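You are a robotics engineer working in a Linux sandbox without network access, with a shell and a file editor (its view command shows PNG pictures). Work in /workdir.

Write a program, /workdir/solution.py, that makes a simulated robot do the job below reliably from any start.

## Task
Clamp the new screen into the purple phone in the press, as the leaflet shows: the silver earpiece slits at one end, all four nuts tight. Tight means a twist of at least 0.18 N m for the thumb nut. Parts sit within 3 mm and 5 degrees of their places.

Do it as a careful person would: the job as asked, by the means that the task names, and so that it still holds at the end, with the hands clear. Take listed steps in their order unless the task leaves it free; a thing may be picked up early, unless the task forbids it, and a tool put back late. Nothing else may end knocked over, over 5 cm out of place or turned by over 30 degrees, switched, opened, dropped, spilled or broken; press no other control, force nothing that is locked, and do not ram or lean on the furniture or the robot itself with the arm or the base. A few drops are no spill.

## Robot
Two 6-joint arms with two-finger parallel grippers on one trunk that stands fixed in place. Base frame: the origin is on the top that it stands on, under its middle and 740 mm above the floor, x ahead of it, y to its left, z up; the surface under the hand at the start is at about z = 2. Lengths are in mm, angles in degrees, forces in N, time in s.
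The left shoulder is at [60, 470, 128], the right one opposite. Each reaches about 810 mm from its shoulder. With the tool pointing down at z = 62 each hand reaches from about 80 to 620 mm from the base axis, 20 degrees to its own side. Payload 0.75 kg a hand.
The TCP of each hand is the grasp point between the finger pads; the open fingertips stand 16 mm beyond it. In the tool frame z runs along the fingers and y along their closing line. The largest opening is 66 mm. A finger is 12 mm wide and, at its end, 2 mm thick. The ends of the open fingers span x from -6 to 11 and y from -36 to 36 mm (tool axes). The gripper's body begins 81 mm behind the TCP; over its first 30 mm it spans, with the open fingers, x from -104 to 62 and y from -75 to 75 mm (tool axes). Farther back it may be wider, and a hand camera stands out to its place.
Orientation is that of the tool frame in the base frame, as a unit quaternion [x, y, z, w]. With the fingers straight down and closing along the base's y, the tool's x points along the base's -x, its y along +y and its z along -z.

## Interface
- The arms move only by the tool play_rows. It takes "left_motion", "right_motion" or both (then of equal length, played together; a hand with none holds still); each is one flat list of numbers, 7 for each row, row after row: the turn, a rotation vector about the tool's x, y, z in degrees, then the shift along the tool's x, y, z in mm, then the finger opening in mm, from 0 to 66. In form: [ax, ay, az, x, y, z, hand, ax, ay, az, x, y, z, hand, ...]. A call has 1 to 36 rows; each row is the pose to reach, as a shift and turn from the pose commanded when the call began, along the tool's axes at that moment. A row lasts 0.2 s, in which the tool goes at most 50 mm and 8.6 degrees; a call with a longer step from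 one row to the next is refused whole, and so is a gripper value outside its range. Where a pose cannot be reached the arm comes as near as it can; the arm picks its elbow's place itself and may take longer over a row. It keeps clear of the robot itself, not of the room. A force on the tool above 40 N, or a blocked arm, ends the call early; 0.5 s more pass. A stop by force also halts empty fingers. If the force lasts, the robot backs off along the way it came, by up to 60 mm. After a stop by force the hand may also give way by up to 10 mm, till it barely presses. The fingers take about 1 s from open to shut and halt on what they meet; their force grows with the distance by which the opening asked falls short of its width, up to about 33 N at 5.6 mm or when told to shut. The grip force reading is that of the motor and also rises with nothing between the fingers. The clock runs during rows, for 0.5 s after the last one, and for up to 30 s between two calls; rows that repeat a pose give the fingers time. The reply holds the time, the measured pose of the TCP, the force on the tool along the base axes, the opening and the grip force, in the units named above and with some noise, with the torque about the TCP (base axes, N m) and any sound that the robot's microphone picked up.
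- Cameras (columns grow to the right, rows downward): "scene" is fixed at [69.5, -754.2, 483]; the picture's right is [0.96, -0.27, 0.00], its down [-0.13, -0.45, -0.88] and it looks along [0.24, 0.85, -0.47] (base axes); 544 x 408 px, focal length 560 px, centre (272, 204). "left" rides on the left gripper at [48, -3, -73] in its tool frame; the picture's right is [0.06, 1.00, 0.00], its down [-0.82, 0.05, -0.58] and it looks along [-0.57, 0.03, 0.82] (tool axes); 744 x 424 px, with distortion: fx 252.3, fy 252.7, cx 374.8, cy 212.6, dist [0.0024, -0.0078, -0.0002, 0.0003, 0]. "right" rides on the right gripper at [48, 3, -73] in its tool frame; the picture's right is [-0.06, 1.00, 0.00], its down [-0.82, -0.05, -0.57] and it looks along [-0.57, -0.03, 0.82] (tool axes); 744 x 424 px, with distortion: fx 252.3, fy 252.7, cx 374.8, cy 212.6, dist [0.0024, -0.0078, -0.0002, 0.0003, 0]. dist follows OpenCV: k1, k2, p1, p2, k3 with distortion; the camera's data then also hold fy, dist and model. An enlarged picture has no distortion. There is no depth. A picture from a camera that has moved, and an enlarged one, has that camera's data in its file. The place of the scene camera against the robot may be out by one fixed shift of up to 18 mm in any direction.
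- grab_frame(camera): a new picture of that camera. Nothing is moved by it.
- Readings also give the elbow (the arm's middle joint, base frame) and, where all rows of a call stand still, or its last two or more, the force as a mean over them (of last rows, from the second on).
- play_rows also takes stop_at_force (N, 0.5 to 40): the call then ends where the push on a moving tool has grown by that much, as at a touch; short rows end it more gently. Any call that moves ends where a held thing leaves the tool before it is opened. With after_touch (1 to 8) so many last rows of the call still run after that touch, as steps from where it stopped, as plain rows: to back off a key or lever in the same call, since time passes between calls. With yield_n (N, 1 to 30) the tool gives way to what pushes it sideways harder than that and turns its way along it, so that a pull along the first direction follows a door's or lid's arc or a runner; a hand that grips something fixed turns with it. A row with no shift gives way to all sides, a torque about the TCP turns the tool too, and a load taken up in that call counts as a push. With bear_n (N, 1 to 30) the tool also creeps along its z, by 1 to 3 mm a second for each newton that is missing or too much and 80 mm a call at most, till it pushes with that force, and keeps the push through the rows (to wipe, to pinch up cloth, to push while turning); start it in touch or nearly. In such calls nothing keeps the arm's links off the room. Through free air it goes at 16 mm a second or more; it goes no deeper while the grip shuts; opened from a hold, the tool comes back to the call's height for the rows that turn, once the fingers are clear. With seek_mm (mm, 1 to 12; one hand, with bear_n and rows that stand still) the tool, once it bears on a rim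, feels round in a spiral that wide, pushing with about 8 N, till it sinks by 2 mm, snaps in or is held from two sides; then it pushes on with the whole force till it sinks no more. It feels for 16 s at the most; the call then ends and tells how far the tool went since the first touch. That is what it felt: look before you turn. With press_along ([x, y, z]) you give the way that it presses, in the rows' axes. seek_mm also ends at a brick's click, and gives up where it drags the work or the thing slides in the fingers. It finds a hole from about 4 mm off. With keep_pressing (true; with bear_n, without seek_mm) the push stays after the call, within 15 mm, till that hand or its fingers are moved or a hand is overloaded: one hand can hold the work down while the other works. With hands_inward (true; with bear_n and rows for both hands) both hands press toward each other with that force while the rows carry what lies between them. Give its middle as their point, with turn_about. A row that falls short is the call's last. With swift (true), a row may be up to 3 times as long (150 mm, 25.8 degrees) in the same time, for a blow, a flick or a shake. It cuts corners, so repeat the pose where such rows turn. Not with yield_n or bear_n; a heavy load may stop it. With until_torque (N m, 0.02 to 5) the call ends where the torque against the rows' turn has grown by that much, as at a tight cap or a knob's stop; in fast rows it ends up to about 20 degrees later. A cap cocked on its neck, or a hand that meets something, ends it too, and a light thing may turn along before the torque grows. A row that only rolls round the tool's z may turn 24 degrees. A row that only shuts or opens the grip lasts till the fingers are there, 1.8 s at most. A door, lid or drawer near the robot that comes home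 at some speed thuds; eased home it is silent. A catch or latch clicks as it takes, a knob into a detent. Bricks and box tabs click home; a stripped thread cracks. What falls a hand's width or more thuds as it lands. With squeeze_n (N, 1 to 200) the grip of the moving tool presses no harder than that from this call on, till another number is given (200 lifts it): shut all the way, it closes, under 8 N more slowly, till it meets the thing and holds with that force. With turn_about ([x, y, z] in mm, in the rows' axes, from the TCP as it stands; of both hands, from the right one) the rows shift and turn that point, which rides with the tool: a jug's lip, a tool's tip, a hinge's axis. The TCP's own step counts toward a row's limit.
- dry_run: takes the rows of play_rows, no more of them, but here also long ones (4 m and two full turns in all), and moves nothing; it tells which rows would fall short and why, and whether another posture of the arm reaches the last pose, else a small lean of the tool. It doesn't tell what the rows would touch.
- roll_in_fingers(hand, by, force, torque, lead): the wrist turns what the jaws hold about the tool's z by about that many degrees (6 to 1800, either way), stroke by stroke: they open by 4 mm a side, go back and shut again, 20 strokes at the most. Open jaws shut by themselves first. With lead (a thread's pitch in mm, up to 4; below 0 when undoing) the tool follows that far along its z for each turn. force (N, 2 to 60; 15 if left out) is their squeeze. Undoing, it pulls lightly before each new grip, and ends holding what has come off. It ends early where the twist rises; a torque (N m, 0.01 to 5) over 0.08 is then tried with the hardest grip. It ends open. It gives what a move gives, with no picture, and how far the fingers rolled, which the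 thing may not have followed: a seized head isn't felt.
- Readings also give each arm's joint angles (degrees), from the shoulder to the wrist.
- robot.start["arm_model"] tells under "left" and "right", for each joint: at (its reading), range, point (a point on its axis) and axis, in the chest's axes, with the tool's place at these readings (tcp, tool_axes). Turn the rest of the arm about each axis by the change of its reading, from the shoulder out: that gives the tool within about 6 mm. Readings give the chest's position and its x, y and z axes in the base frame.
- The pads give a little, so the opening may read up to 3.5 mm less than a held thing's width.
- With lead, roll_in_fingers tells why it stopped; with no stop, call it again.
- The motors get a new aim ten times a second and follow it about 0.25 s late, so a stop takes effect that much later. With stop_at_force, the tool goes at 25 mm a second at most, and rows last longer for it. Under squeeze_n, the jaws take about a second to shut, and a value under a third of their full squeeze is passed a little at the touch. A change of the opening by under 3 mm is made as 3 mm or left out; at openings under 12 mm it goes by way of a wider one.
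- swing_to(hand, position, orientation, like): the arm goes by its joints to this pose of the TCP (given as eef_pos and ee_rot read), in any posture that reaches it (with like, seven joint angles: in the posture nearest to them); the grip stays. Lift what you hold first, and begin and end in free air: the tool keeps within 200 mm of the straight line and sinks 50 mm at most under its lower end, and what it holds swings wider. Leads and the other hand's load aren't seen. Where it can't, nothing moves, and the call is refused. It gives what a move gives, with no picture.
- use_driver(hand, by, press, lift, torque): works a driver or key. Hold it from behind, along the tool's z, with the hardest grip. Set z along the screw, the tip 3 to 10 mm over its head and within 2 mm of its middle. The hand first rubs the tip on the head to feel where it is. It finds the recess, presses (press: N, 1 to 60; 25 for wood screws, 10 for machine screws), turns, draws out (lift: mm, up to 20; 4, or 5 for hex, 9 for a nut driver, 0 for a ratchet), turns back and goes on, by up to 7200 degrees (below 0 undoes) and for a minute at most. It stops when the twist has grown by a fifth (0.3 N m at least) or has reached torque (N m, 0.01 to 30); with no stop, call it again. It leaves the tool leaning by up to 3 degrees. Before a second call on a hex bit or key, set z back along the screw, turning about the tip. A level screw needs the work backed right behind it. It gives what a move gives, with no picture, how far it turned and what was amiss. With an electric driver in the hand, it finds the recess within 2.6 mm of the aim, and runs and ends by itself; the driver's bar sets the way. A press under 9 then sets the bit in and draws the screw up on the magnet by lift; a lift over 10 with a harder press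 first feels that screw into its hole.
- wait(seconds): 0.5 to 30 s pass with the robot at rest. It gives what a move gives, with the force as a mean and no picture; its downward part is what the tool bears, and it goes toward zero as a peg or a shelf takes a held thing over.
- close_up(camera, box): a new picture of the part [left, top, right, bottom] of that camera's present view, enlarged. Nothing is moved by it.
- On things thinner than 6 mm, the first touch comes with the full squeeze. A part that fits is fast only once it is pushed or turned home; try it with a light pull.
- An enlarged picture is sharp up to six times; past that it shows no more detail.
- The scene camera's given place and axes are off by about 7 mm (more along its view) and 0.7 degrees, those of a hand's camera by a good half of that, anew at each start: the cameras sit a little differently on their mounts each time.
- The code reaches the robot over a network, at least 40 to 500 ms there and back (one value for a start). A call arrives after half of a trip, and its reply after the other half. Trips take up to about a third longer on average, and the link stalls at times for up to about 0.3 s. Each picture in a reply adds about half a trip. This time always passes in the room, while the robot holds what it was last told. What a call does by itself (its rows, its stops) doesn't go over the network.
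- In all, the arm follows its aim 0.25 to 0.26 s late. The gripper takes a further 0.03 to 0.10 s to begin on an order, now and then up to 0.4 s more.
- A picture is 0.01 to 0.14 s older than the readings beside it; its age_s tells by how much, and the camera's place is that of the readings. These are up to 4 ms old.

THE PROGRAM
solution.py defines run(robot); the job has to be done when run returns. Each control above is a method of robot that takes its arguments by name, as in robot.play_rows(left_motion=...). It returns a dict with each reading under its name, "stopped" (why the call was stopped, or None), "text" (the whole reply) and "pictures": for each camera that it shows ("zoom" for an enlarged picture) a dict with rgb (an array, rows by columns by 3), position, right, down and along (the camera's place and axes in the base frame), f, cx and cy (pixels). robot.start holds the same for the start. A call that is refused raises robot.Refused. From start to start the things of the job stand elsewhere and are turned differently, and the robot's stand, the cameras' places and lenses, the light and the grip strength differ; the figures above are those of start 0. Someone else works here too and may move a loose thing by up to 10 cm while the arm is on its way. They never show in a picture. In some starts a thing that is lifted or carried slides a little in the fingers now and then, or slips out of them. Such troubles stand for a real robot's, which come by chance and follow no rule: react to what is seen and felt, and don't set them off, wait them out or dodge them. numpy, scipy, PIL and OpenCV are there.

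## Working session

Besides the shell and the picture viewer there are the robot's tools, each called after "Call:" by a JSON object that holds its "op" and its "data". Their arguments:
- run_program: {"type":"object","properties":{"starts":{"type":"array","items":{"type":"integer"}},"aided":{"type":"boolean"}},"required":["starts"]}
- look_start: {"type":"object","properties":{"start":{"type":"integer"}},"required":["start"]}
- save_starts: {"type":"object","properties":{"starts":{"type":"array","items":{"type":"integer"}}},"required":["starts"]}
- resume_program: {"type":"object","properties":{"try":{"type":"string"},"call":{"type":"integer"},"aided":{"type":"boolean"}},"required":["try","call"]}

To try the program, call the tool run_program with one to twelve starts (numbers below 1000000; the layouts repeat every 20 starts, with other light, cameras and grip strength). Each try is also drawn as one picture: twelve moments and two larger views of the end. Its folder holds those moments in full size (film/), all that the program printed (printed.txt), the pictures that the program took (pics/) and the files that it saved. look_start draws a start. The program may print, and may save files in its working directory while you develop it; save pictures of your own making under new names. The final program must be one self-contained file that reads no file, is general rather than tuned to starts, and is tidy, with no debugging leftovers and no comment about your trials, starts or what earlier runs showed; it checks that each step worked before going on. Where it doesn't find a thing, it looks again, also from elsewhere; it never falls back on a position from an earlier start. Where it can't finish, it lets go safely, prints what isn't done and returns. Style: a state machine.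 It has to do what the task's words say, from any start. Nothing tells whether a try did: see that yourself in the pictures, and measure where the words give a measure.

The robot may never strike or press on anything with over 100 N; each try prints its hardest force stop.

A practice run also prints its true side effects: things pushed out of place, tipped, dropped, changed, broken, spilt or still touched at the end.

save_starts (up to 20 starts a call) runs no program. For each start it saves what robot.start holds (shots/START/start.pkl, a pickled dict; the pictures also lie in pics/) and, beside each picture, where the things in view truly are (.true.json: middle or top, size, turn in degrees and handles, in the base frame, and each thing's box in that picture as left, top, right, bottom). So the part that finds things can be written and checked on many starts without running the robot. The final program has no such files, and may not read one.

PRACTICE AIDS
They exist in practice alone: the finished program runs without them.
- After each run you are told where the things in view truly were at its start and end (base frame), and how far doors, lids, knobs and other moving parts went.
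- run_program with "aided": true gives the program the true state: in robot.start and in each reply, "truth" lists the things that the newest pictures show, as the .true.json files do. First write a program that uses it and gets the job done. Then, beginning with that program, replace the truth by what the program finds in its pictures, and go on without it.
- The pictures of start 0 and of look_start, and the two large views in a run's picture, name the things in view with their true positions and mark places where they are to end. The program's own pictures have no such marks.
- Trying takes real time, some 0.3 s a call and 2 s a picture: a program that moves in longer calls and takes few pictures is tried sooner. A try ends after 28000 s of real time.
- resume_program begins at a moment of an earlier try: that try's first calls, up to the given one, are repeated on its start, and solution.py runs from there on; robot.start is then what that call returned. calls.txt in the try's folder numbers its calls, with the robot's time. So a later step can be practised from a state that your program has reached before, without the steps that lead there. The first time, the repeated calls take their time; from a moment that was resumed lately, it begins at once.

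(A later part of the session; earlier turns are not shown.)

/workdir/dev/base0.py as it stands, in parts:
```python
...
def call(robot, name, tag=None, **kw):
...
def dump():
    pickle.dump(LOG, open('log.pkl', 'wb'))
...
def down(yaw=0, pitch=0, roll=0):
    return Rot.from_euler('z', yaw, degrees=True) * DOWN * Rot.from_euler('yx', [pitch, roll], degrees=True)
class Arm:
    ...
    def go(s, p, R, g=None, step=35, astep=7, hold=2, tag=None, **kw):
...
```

View /workdir/runs/004_start0/film.png

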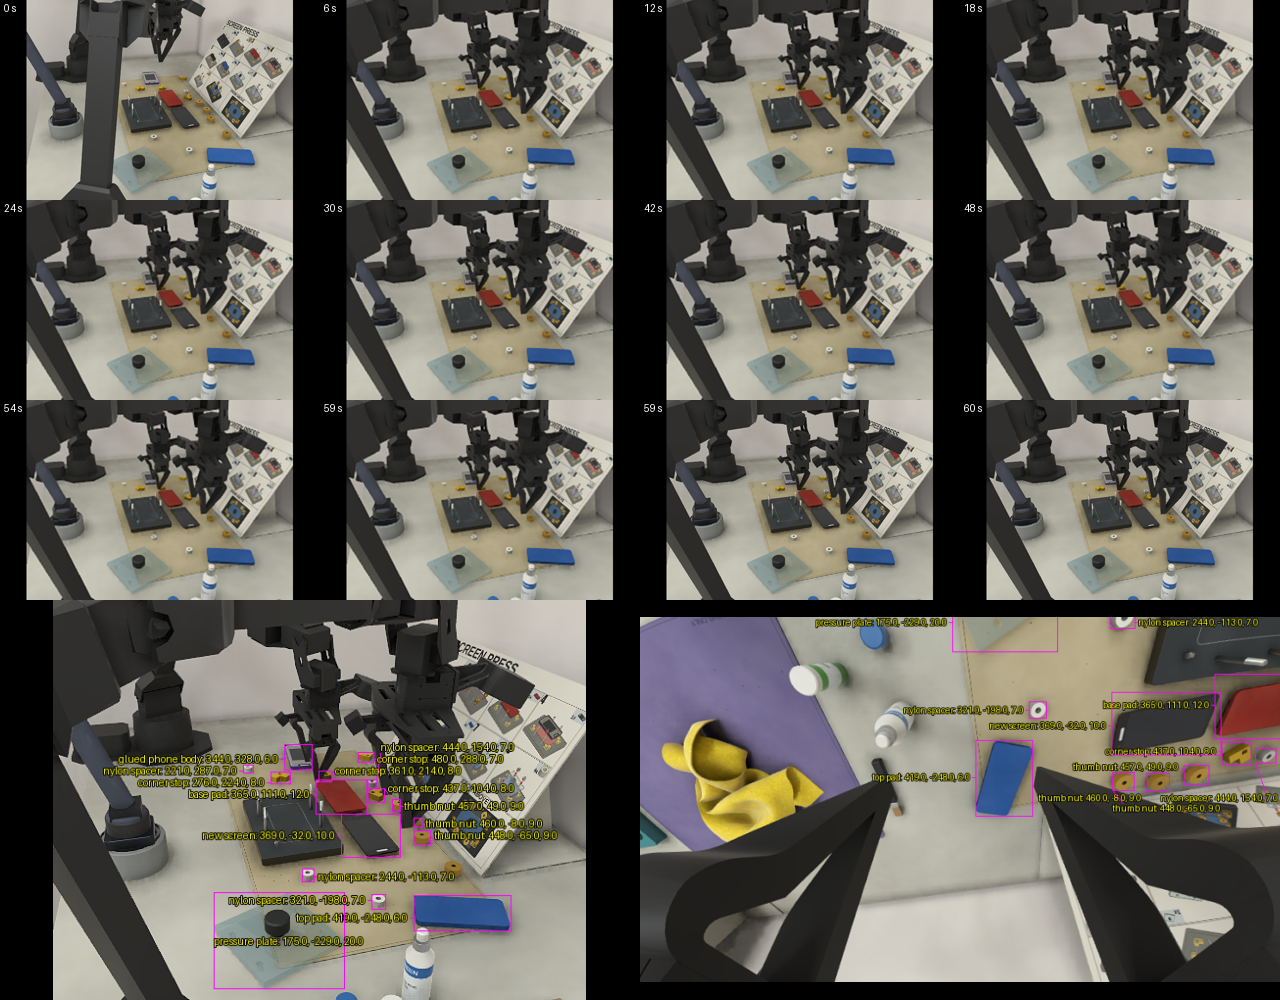

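```bash
cd /workdir; pip list 2>/dev/null | head -40; which gcc g++ cc; cat >> dev/base0.py <<'EOF'
def zoom_at(robot, h, pic, P, size_mm, tag=None, dp=(0, 0)):
    d = np.array(P, float) - pic['position']
    z = d @ pic['along']
    u = pic['cx'] + pic['f'] * (d @ pic['right']) / z + dp[0]; v = pic['cy'] + pic['f'] * (d @ pic['down']) / z + dp[1]
    hh = max(424 / 12, pic['f'] * size_mm / z / 2); hw = hh * 744 / 424
    hw = min(hw, 372); hh = min(hh, 212)
    u = np.clip(u, hw, 744 - hw); v = np.clip(v, hh, 424 - hh)
    return call(robot, 'close_up', tag=tag, camera=h, box=[float(u - hw), float(v - hh), float(u + hw), float(v + hh)])
EOF
cat dev/base0.py > solution.py; cat >> solution.py <<'EOF'
def run(robot):
    L, R = Arm(robot, 'left'), Arm(robot, 'right')
    def frame(h, tag=None):
        call(robot, 'wait', seconds=0.5)
        return call(robot, 'grab_frame', tag=tag, camera=h)['pictures'][h]
    R.go([300, -300, 220], down())
    C = np.array([248, 30, 15.])
    for (p, yaw, pitch) in [([270, 40, 200], 0, 0), ([270, 40, 110], 0, 0), ([250, 20, 110], -90, 0), ([260, 20, 110], -45, 0), ([230, 40, 120], -150, 0), ([260, 60, 120], 45, 0), ([250, 60, 120], 90, 0), ([260, 80, 130], -90, 20)]:
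        L.go(p, down(yaw, pitch), hold=3)
        pic = frame('left', 'press')
        zoom_at(robot, 'left', pic, C, 190, 'press')
        for o in ([-45, -55, 15], [45, -55, 15], [45, 55, 15], [-45, 55, 15]):
            zoom_at(robot, 'left', pic, C + o, 85, 'press')
    for name, P, s in [('stop', [361, 214, 8], 50), ('phone', [344, 328, 6], 110), ('spacer', [221, 287, 7], 40), ('red', [365, 111, 12], 110)]:
        for yaw in (-60, 30):
            L.go([P[0], P[1], 70 if s < 100 else 100], down(yaw), hold=3)
            pic = frame('left', name)
            zoom_at(robot, 'left', pic, P, s * 1.2, name)
    L.go([300, 300, 100], down(0), hold=3)
    for g in (66, 40, 20, 0):
        L.go(L.p, L.R, g=g, hold=6)
        pic = frame('left', 'fingers')
        call(robot, 'close_up', tag='fingers', camera='left', box=[250, 130, 500, 272])
    L.go([300, 300, 200], down(0), g=66, hold=3)
    for name, P, s in [('plate', [175, -229, 10], 160), ('screen', [369, -32, 10], 110), ('nut', [425, -140, 9], 70), ('blue', [419, -248, 6], 110)]:
        for yaw in (0, 70):
            R.go([P[0] - 10, P[1] - 10, 110], down(yaw), hold=3)
            pic = frame('right', name)
            zoom_at(robot, 'right', pic, P, s * 1.2, name)
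    dump()
EOF
```

```text
which: no gcc in (/usr/local/sbin:/usr/local/bin:/usr/sbin:/usr/bin:/sbin:/bin)
which: no g++ in (/usr/local/sbin:/usr/local/bin:/usr/sbin:/usr/bin:/sbin:/bin)
which: no cc in (/usr/local/sbin:/usr/local/bin:/usr/sbin:/usr/bin:/sbin:/bin)
```

Call:
{"op": "run_program", "data": {"starts": [0]}}

```text
start 0: the program ran to its end; ended at 133 s after 147 calls; force stops 0; side effects: none; picture: runs/005_start0/film.png
truly, at the start (base frame, mm): corner stop middle [361.0, 214.0, 8.0], turned -88.0 degrees; corner stop middle [437.0, 104.0, 8.0], turned 122.0 degrees; corner stop middle [480.0, 288.0, 7.0], turned -128.0 degrees; corner stop middle [276.0, 224.0, 8.0], turned 40.0 degrees; base pad middle [365.0, 111.0, 12.0], turned -88.0 degrees; glued phone body middle [344.0, 328.0, 6.0], turned -96.0 degrees; new screen middle [369.0, -32.0, 10.0], turned -88.0 degrees; top pad middle [419.0, -248.0, 6.0], turned 160.0 degrees; pressure plate middle [175.0, -229.0, 20.0], turned -68.0 degrees; nylon spacer middle [444.0, 154.0, 7.0], turned 106.0 degrees; nylon spacer middle [221.0, 287.0, 7.0], turned -163.0 degrees; nylon spacer middle [244.0, -113.0, 7.0], turned -107.0 degrees; nylon spacer middle [321.0, -198.0, 7.0], turned -167.0 degrees; thumb nut middle [457.0, 49.0, 9.0], turned -97.0 degrees; thumb nut middle [460.0, -8.0, 9.0], turned -85.0 degrees; thumb nut middle [448.0, -65.0, 9.0], turned -121.0 degrees
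truly, at the end (base frame, mm): corner stop middle [361.0, 214.0, 8.0], turned -88.0 degrees; corner stop middle [437.0, 104.0, 8.0], turned 122.0 degrees; corner stop middle [480.0, 288.0, 7.0], turned -128.0 degrees; corner stop middle [276.0, 224.0, 8.0], turned 40.0 degrees; base pad middle [365.0, 111.0, 12.0], turned -88.0 degrees; glued phone body middle [344.0, 328.0, 6.0], turned -96.0 degrees; new screen middle [369.0, -32.0, 10.0], turned -88.0 degrees; top pad middle [419.0, -248.0, 6.0], turned 160.0 degrees; pressure plate middle [183.0, -284.0, 19.0], turned -59.0 degrees; nylon spacer middle [444.0, 154.0, 7.0], turned 106.0 degrees; nylon spacer middle [221.0, 287.0, 7.0], turned -163.0 degrees; nylon spacer middle [244.0, -113.0, 7.0], turned -107.0 degrees; nylon spacer middle [321.0, -198.0, 7.0], turned -167.0 degrees; thumb nut middle [457.0, 49.0, 9.0], turned -97.0 degrees; thumb nut middle [460.0, -8.0, 9.0], turned -85.0 degrees; thumb nut middle [448.0, -65.0, 9.0], turned -121.0 degrees
48.04] F [3.3, -7.3, 0.6] None [] 3.04 39.8
left cmd [361. 214.  70.] err [-147.7 -277.8  -14.4] [ -10.69   13.97 -156.82] F [-1.8, 9.9, -0.9] None [] 1.92 43.6
left cmd [361. 214.  70.] err [-150.  -278.5  -22.4] [ -11.37   14.45 -157.03] F [3.9, -10.1, -0.9] None [] 4.65 48.8
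left cmd [344. 328. 100.] err [-132.4 -392.4  -42.7] [  1.34  13.29 -67.82] F [-2.1, 7.5, 0.0] None [] 1.63 51.0
left cmd [344. 328. 100.] err [-133.3 -392.4  -43.9] [  1.55  13.54 -67.99] F [-0.7, 4.3, 1.1] None [] 6.4 56.2
left cmd [221. 287.  70.] err [ -60.7 -244.9  -16.1] [  2.01  11.93 -62.38] F [12.9, -4.6, 3.6] None [] 6.01 61.4
left cmd [221. 287.  70.] err [ -98.4 -250.   -16.6] [  1.64  13.19 -68.01] F [0.4, -1.8, -1.1] None [] 7.14 66.7
left cmd [365. 111. 100.] err [-304.6 -201.7  -33.6] [  5.45  11.53 -34.1 ] F [0.2, 6.0, 0.5] None [] 3.95 70.5
left cmd [365. 111. 100.] err [-305.7 -202.6  -32.1] [  4.98  11.6  -34.93] F [1.0, 0.5, 0.9] None [] 5.66 75.7
left cmd [300. 300. 100.] err [-190.6 -202.6  -17.3] [  5.25  11.78 -34.65] F [1.3, -8.2, -0.9] None [] 3.93 79.7
left cmd [300. 300. 100.] err [-190.5 -202.4  -17.3] [  5.25  11.78 -34.65] F [0.6, -7.1, -0.8] None [] 4.17 81.7
left cmd [300. 300. 100.] err [-190.1 -201.8  -16.8] [  5.25  11.9  -34.75] F [-0.1, -4.8, -1.4] None [] 3.59 85.5
left cmd [300. 300. 100.] err [-190.  -201.7  -16.5] [  5.25  11.9  -34.75] F [0.1, -2.7, -1.5] None [] 3.59 89.1
left cmd [300. 300. 100.] err [-189.4 -201.8  -16.6] [  5.13  11.66 -34.76] F [1.3, -6.1, -1.0] None [] 3.0 92.7
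left cmd [300. 300. 200.] err [-173.7 -213.8  -22.4] [  5.72  12.13 -35.47] F [-1.8, 1.0, -3.8] None [] 2.59 95.9
right cmd [ 165. -239.  110.] err [ 2.4 -0.2  3.8] [ 1.15 -0.23  0.  ] F [0.6, 0.7, 2.6] None [] 3.79 98.3
right cmd [ 165. -239.  110.] err [ 0.3 -0.8  1. ] [ 0.54 -0.18  0.05] F [-2.1, -2.3, -0.5] None [] 4.41 103.2
right cmd [359. -42. 110.] err [-1.9  0.9  2.3] [0.23 0.11 0.57] F [-6.3, -8.5, -2.2] None [] 5.52 108.0
right cmd [359. -42. 110.] err [-1.9  0.7  1.2] [-0.1   0.35 -0.11] F [-6.6, -8.9, -2.5] None [] 4.96 112.8
right cmd [ 415. -150.  110.] err [-1.5  3.6 -7.1] [-0.23  1.03  0.57] F [7.1, 6.6, -0.6] None [] 5.14 117.6
right cmd [ 415. -150.  110.] err [-1.8  2.  -6.4] [-0.15  1.01  0.05] F [2.9, 4.0, -1.3] None [] 4.67 122.4
right cmd [ 409. -258.  110.] err [-0.3  3.2 -4.4] [0.46 0.69 0.69] F [6.8, 3.8, 0.0] None [] 4.89 127.2
right cmd [ 409. -258.  110.] err [-1.1  2.3 -4.5] [0.39 0.84 0.05] F [4.3, 3.2, -1.6] None [] 4.52 132.0
```

```bash
cd /workdir; head -14 runs/005_start0/printed.txt; python3 -c "
import pickle
L=pickle.load(open('runs/005_start0/log.pkl','rb'))
import collections
T=collections.defaultdict(list)
for i,e in enumerate(L):
    T[e['name']].append(e['dt'])
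    if e['name']=='play_rows' and i<75:
        print(i,e['tag']['p'], e['r']['left_joint angles'], [ (k,v) for k,v in e['r'].items() if not k.startswith(('left_','right_','chest','text','pictures'))])
for k,v in T.items(): print(k,len(v),sum(v)/len(v))
"
```

```text
right cmd [ 300. -300.  220.] err [-0.7  1.1 -2. ] [0.23 0.34 0.  ] F [5.0, 3.9, 1.1] None [] 3.16 2.4
left cmd [270.  40. 200.] err [-0.5  1.2 -0.3] [ 0.34  0.   -0.11] F [-4.7, 8.9, -3.5] None [] 2.86 4.8
left cmd [270.  40. 110.] err [ 0.1 -2.2  4.9] [-0.23 -0.34 -0.23] F [0.4, -1.2, 2.3] None [] 2.07 8.6
left cmd [250.  20. 110.] err [ 2.6  2.2 -0.1] [ 0.41 -0.57  0.97] F [-2.0, 6.3, -1.0] None [] 4.77 14.5
left cmd [260.  20. 110.] err [-2.5  0.6 -0.3] [ 0.5  -0.58 -0.9 ] F [-3.9, 9.2, -1.8] None [] 2.83 19.1
left cmd [230.  40. 120.] err [ 3.1  0.4 -7.3] [ 1.14 -0.29  0.38] F [0.9, -2.8, -2.2] None [] 5.16 25.6
left cmd [260.  60. 120.] err [-14.8 -10.8  -6.6] [ 0.52 -1.25 73.4 ] F [4.1, -8.9, 0.2] None [] 4.54 31.0
left cmd [250.  60. 120.] err [ -4.9 -16.5   0.1] [-0.43 -1.13 72.98] F [-0.8, 4.7, 0.6] None [] 3.52 35.7
left cmd [260.  80. 130.] err [-23.3 -38.1 -14. ] [ -13.08   21.64 -148.04] F [3.3, -7.3, 0.6] None [] 3.04 39.8
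left cmd [361. 214.  70.] err [-147.7 -277.8  -14.4] [ -10.69   13.97 -156.82] F [-1.8, 9.9, -0.9] None [] 1.92 43.6
left cmd [361. 214.  70.] err [-150.  -278.5  -22.4] [ -11.37   14.45 -157.03] F [3.9, -10.1, -0.9] None [] 4.65 48.8
left cmd [344. 328. 100.] err [-132.4 -392.4  -42.7] [  1.34  13.29 -67.82] F [-2.1, 7.5, 0.0] None [] 1.63 51.0
left cmd [344. 328. 100.] err [-133.3 -392.4  -43.9] [  1.55  13.54 -67.99] F [-0.7, 4.3, 1.1] None [] 6.4 56.2
left cmd [221. 287.  70.] err [ -60.7 -244.9  -16.1] [  2.01  11.93 -62.38] F [12.9, -4.6, 3.6] None [] 6.01 61.4
0 [ 300. -300.  220.] [42.2, 13.7, 0.0, 74.6, 0.0, 93.1, 41.9] [('stopped', None), ('t', 2.4), ("right joints allow a turn about the tool's z of", [140.0, -210.0])]
1 [270.  40. 200.] [64.0, 24.7, 0.0, 60.8, -0.2, 94.8, 63.9] [('stopped', None), ('t', 4.8), ("left joints allow a turn about the tool's z of", [240.0, -110.0])]
9 [270.  40. 110.] [64.2, 25.9, 0.0, 75.0, -0.2, 78.7, 63.9] [('stopped', None), ('t', 8.6), ("left joints allow a turn about the tool's z of", [240.0, -110.0])]
17 [250.  20. 110.] [67.0, 28.0, 0.0, 72.6, -0.6, 79.6, -22.1] [('stopped', None), ('t', 14.5), ("left joints allow a turn about the tool's z of", [150.0, -190.0])]
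25 [260.  20. 110.] [66.6, 28.7, 0.0, 71.5, -0.8, 80.0, 20.8] [('stopped', None), ('t', 19.1), ("left joints allow a turn about the tool's z of", [190.0, -150.0])]
33 [230.  40. 120.] [68.3, 23.5, 0.0, 79.4, -0.7, 78.1, -81.1] [('stopped', None), ('t', 25.6), ("left joints allow a turn about the tool's z of", [90.0, -250.0])]
41 [260.  60. 120.] [66.7, 22.5, 0.0, 80.8, -1.0, 77.3, -174.7] [('stopped', None), ('t', 31.0), ('left hand out of reach, approached as far as the arm can', 'row 14 (row 14: joint 6 at its end (1 is at the shoulder); short by 3.0 mm and 4.0 degrees)'), ("left joints allow a turn about the tool's z of", [0.0, -350.0])]
49 [250.  60. 120.] [67.0, 22.7, 0.0, 79.3, -1.2, 77.8, -129.8] [('stopped', None), ('t', 35.7), ("left joints allow a turn about the tool's z of", [40.0, -300.0])]
57 [260.  80. 130.] [65.5, 20.9, 0.0, 83.0, 5.1, 73.6, -174.8] [('stopped', None), ('t', 39.8), ('left hand out of reach, approached as far as the arm can', 'row 7 (row 7: joint 6 at its end (1 is at the shoulder); short by 1.0 mm and 6.0 degrees)'), ("left joints allow a turn about the tool's z of", [0.0, -350.0])]
65 [361. 214.  70.] [71.7, 63.4, 0.0, 18.6, 6.6, 108.7, -144.5] [('stopped', None), ('t', 43.6), ('left hand out of reach, approached as far as the arm can', 'row 5 (row 5: the arm is stretched; short by 19.0 mm and 4.0 degrees)'), ("left joints allow a turn about the tool's z of", [30.0, -320.0])]
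69 [361. 214.  70.] [71.8, 64.2, 0.0, 18.7, 7.1, 108.3, -54.7] [('stopped', None), ('t', 48.8), ("left joints allow a turn about the tool's z of", [120.0, -220.0])]
73 [344. 328. 100.] [71.8, 64.4, 0.0, 16.4, 7.0, 109.9, -54.5] [('stopped', None), ('t', 51.0), ('left hand out of reach, approached as far as the arm can', 'row 1 (row 1: the arm is stretched; short by 11.0 mm and 7.0 degrees)'), ("left joints allow a turn about the tool's z of", [120.0, -230.0])]
play_rows 31 4.13168542615829
wait 28 1.6393979362079076
grab_frame 28 0.8492124932152885
close_up 60 0.7761300166447958
```

View /workdir/runs/005_start0/film.png

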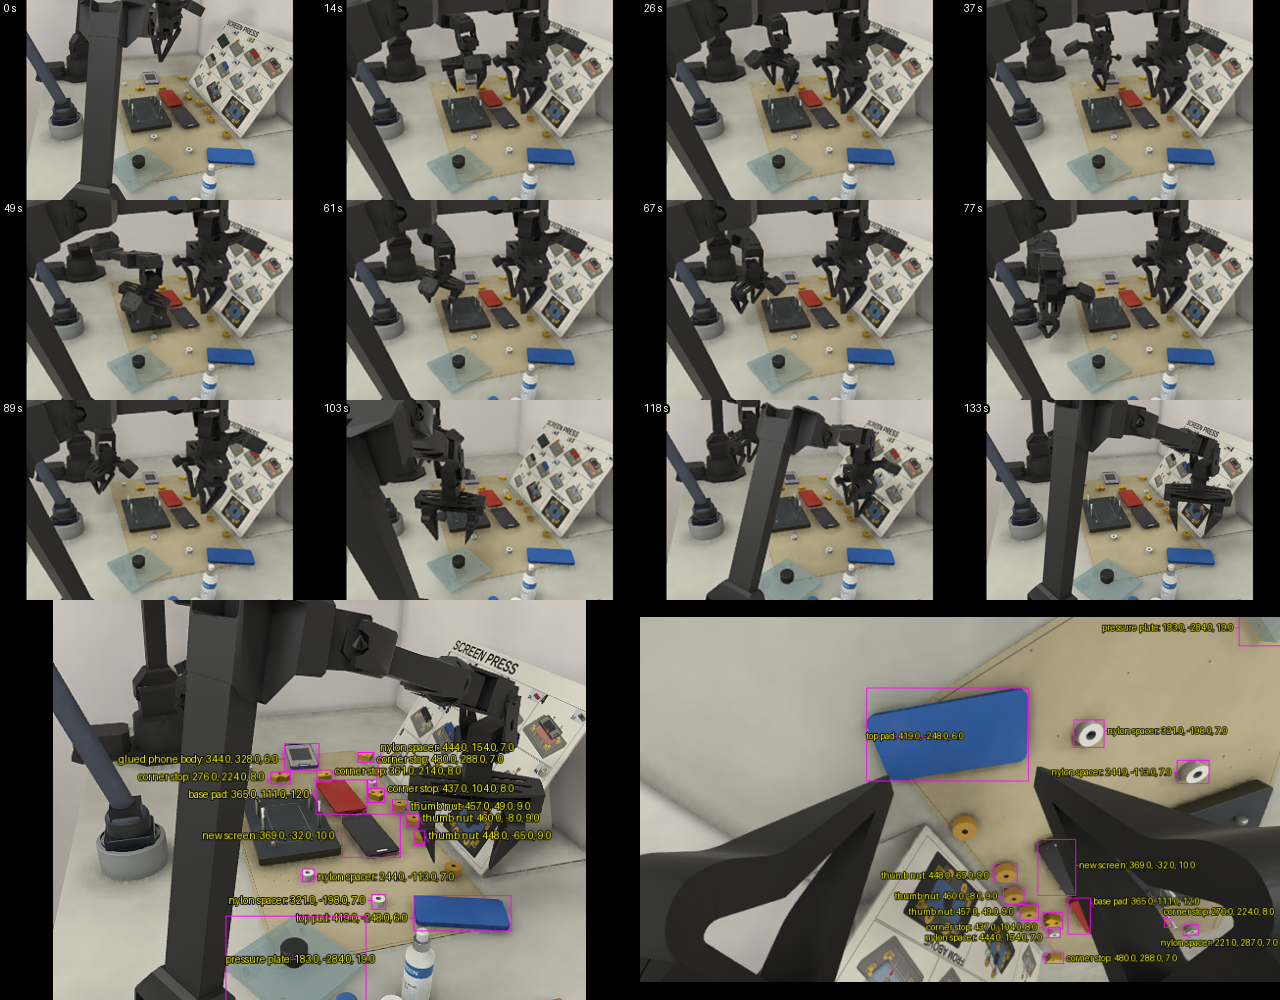

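```bash
cd /workdir; cat > dev/util.py <<'EOF'
import pickle, cv2, numpy as np, glob, json
def load(run):
    d = glob.glob(f'/workdir/runs/{run:03d}_*')[0] if isinstance(run, int) else run
    return pickle.load(open(d + '/log.pkl', 'rb'))
def pic(e):
    p = dict(next(iter(e['r']['pictures'].values())))
    p['rgb'] = cv2.imdecode(p['rgb'], 1)[:, :, ::-1].copy()
    return p
def sheet(ims, path, cols=2, labels=None, scale=1):
    h = max(i.shape[0] for i in ims); w = max(i.shape[1] for i in ims)
    rows = -(-len(ims) // cols)
    m = np.zeros((rows * h, cols * w, 3), np.uint8)
    for k, i in enumerate(ims):
        r, c = divmod(k, cols)
        m[r * h:r * h + i.shape[0], c * w:c * w + i.shape[1]] = i[:, :, ::-1]
        if labels is not None:
            cv2.putText(m, str(labels[k]), (c * w + 4, r * h + 16), 0, 0.55, (0, 0, 0), 3); cv2.putText(m, str(labels[k]), (c * w + 4, r * h + 16), 0, 0.55, (0, 255, 255), 1)
    if scale != 1: m = cv2.resize(m, None, fx=scale, fy=scale, interpolation=cv2.INTER_AREA)
    cv2.imwrite(path, m)
def show(L, idx, path='/workdir/tmp/a.png', cols=2, scale=1):
    sheet([pic(L[i])['rgb'] for i in idx], path, cols, idx, scale)
EOF
cd dev; python3 -c "
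from util import *
L=load(5)
print([(i,e['tag']) for i,e in enumerate(L) if e['r']['pictures']][40:])
show(L,[11,12,13,15,19,20])
show(L,[117,118,125,126,133,134],'/workdir/tmp/b.png')
"
```

```text
[(55, 'press'), (56, 'press'), (59, 'press'), (60, 'press'), (61, 'press'), (62, 'press'), (63, 'press'), (64, 'press'), (67, 'stop'), (68, 'stop'), (71, 'stop'), (72, 'stop'), (75, 'phone'), (76, 'phone'), (79, 'phone'), (80, 'phone'), (83, 'spacer'), (84, 'spacer'), (87, 'spacer'), (88, 'spacer'), (91, 'red'), (92, 'red'), (95, 'red'), (96, 'red'), (100, 'fingers'), (101, 'fingers'), (104, 'fingers'), (105, 'fingers'), (108, 'fingers'), (109, 'fingers'), (112, 'fingers'), (113, 'fingers'), (117, 'plate'), (118, 'plate'), (121, 'plate'), (122, 'plate'), (125, 'screen'), (126, 'screen'), (129, 'screen'), (130, 'screen'), (133, 'nut'), (134, 'nut'), (137, 'nut'), (138, 'nut'), (141, 'blue'), (142, 'blue'), (145, 'blue'), (146, 'blue')]
```

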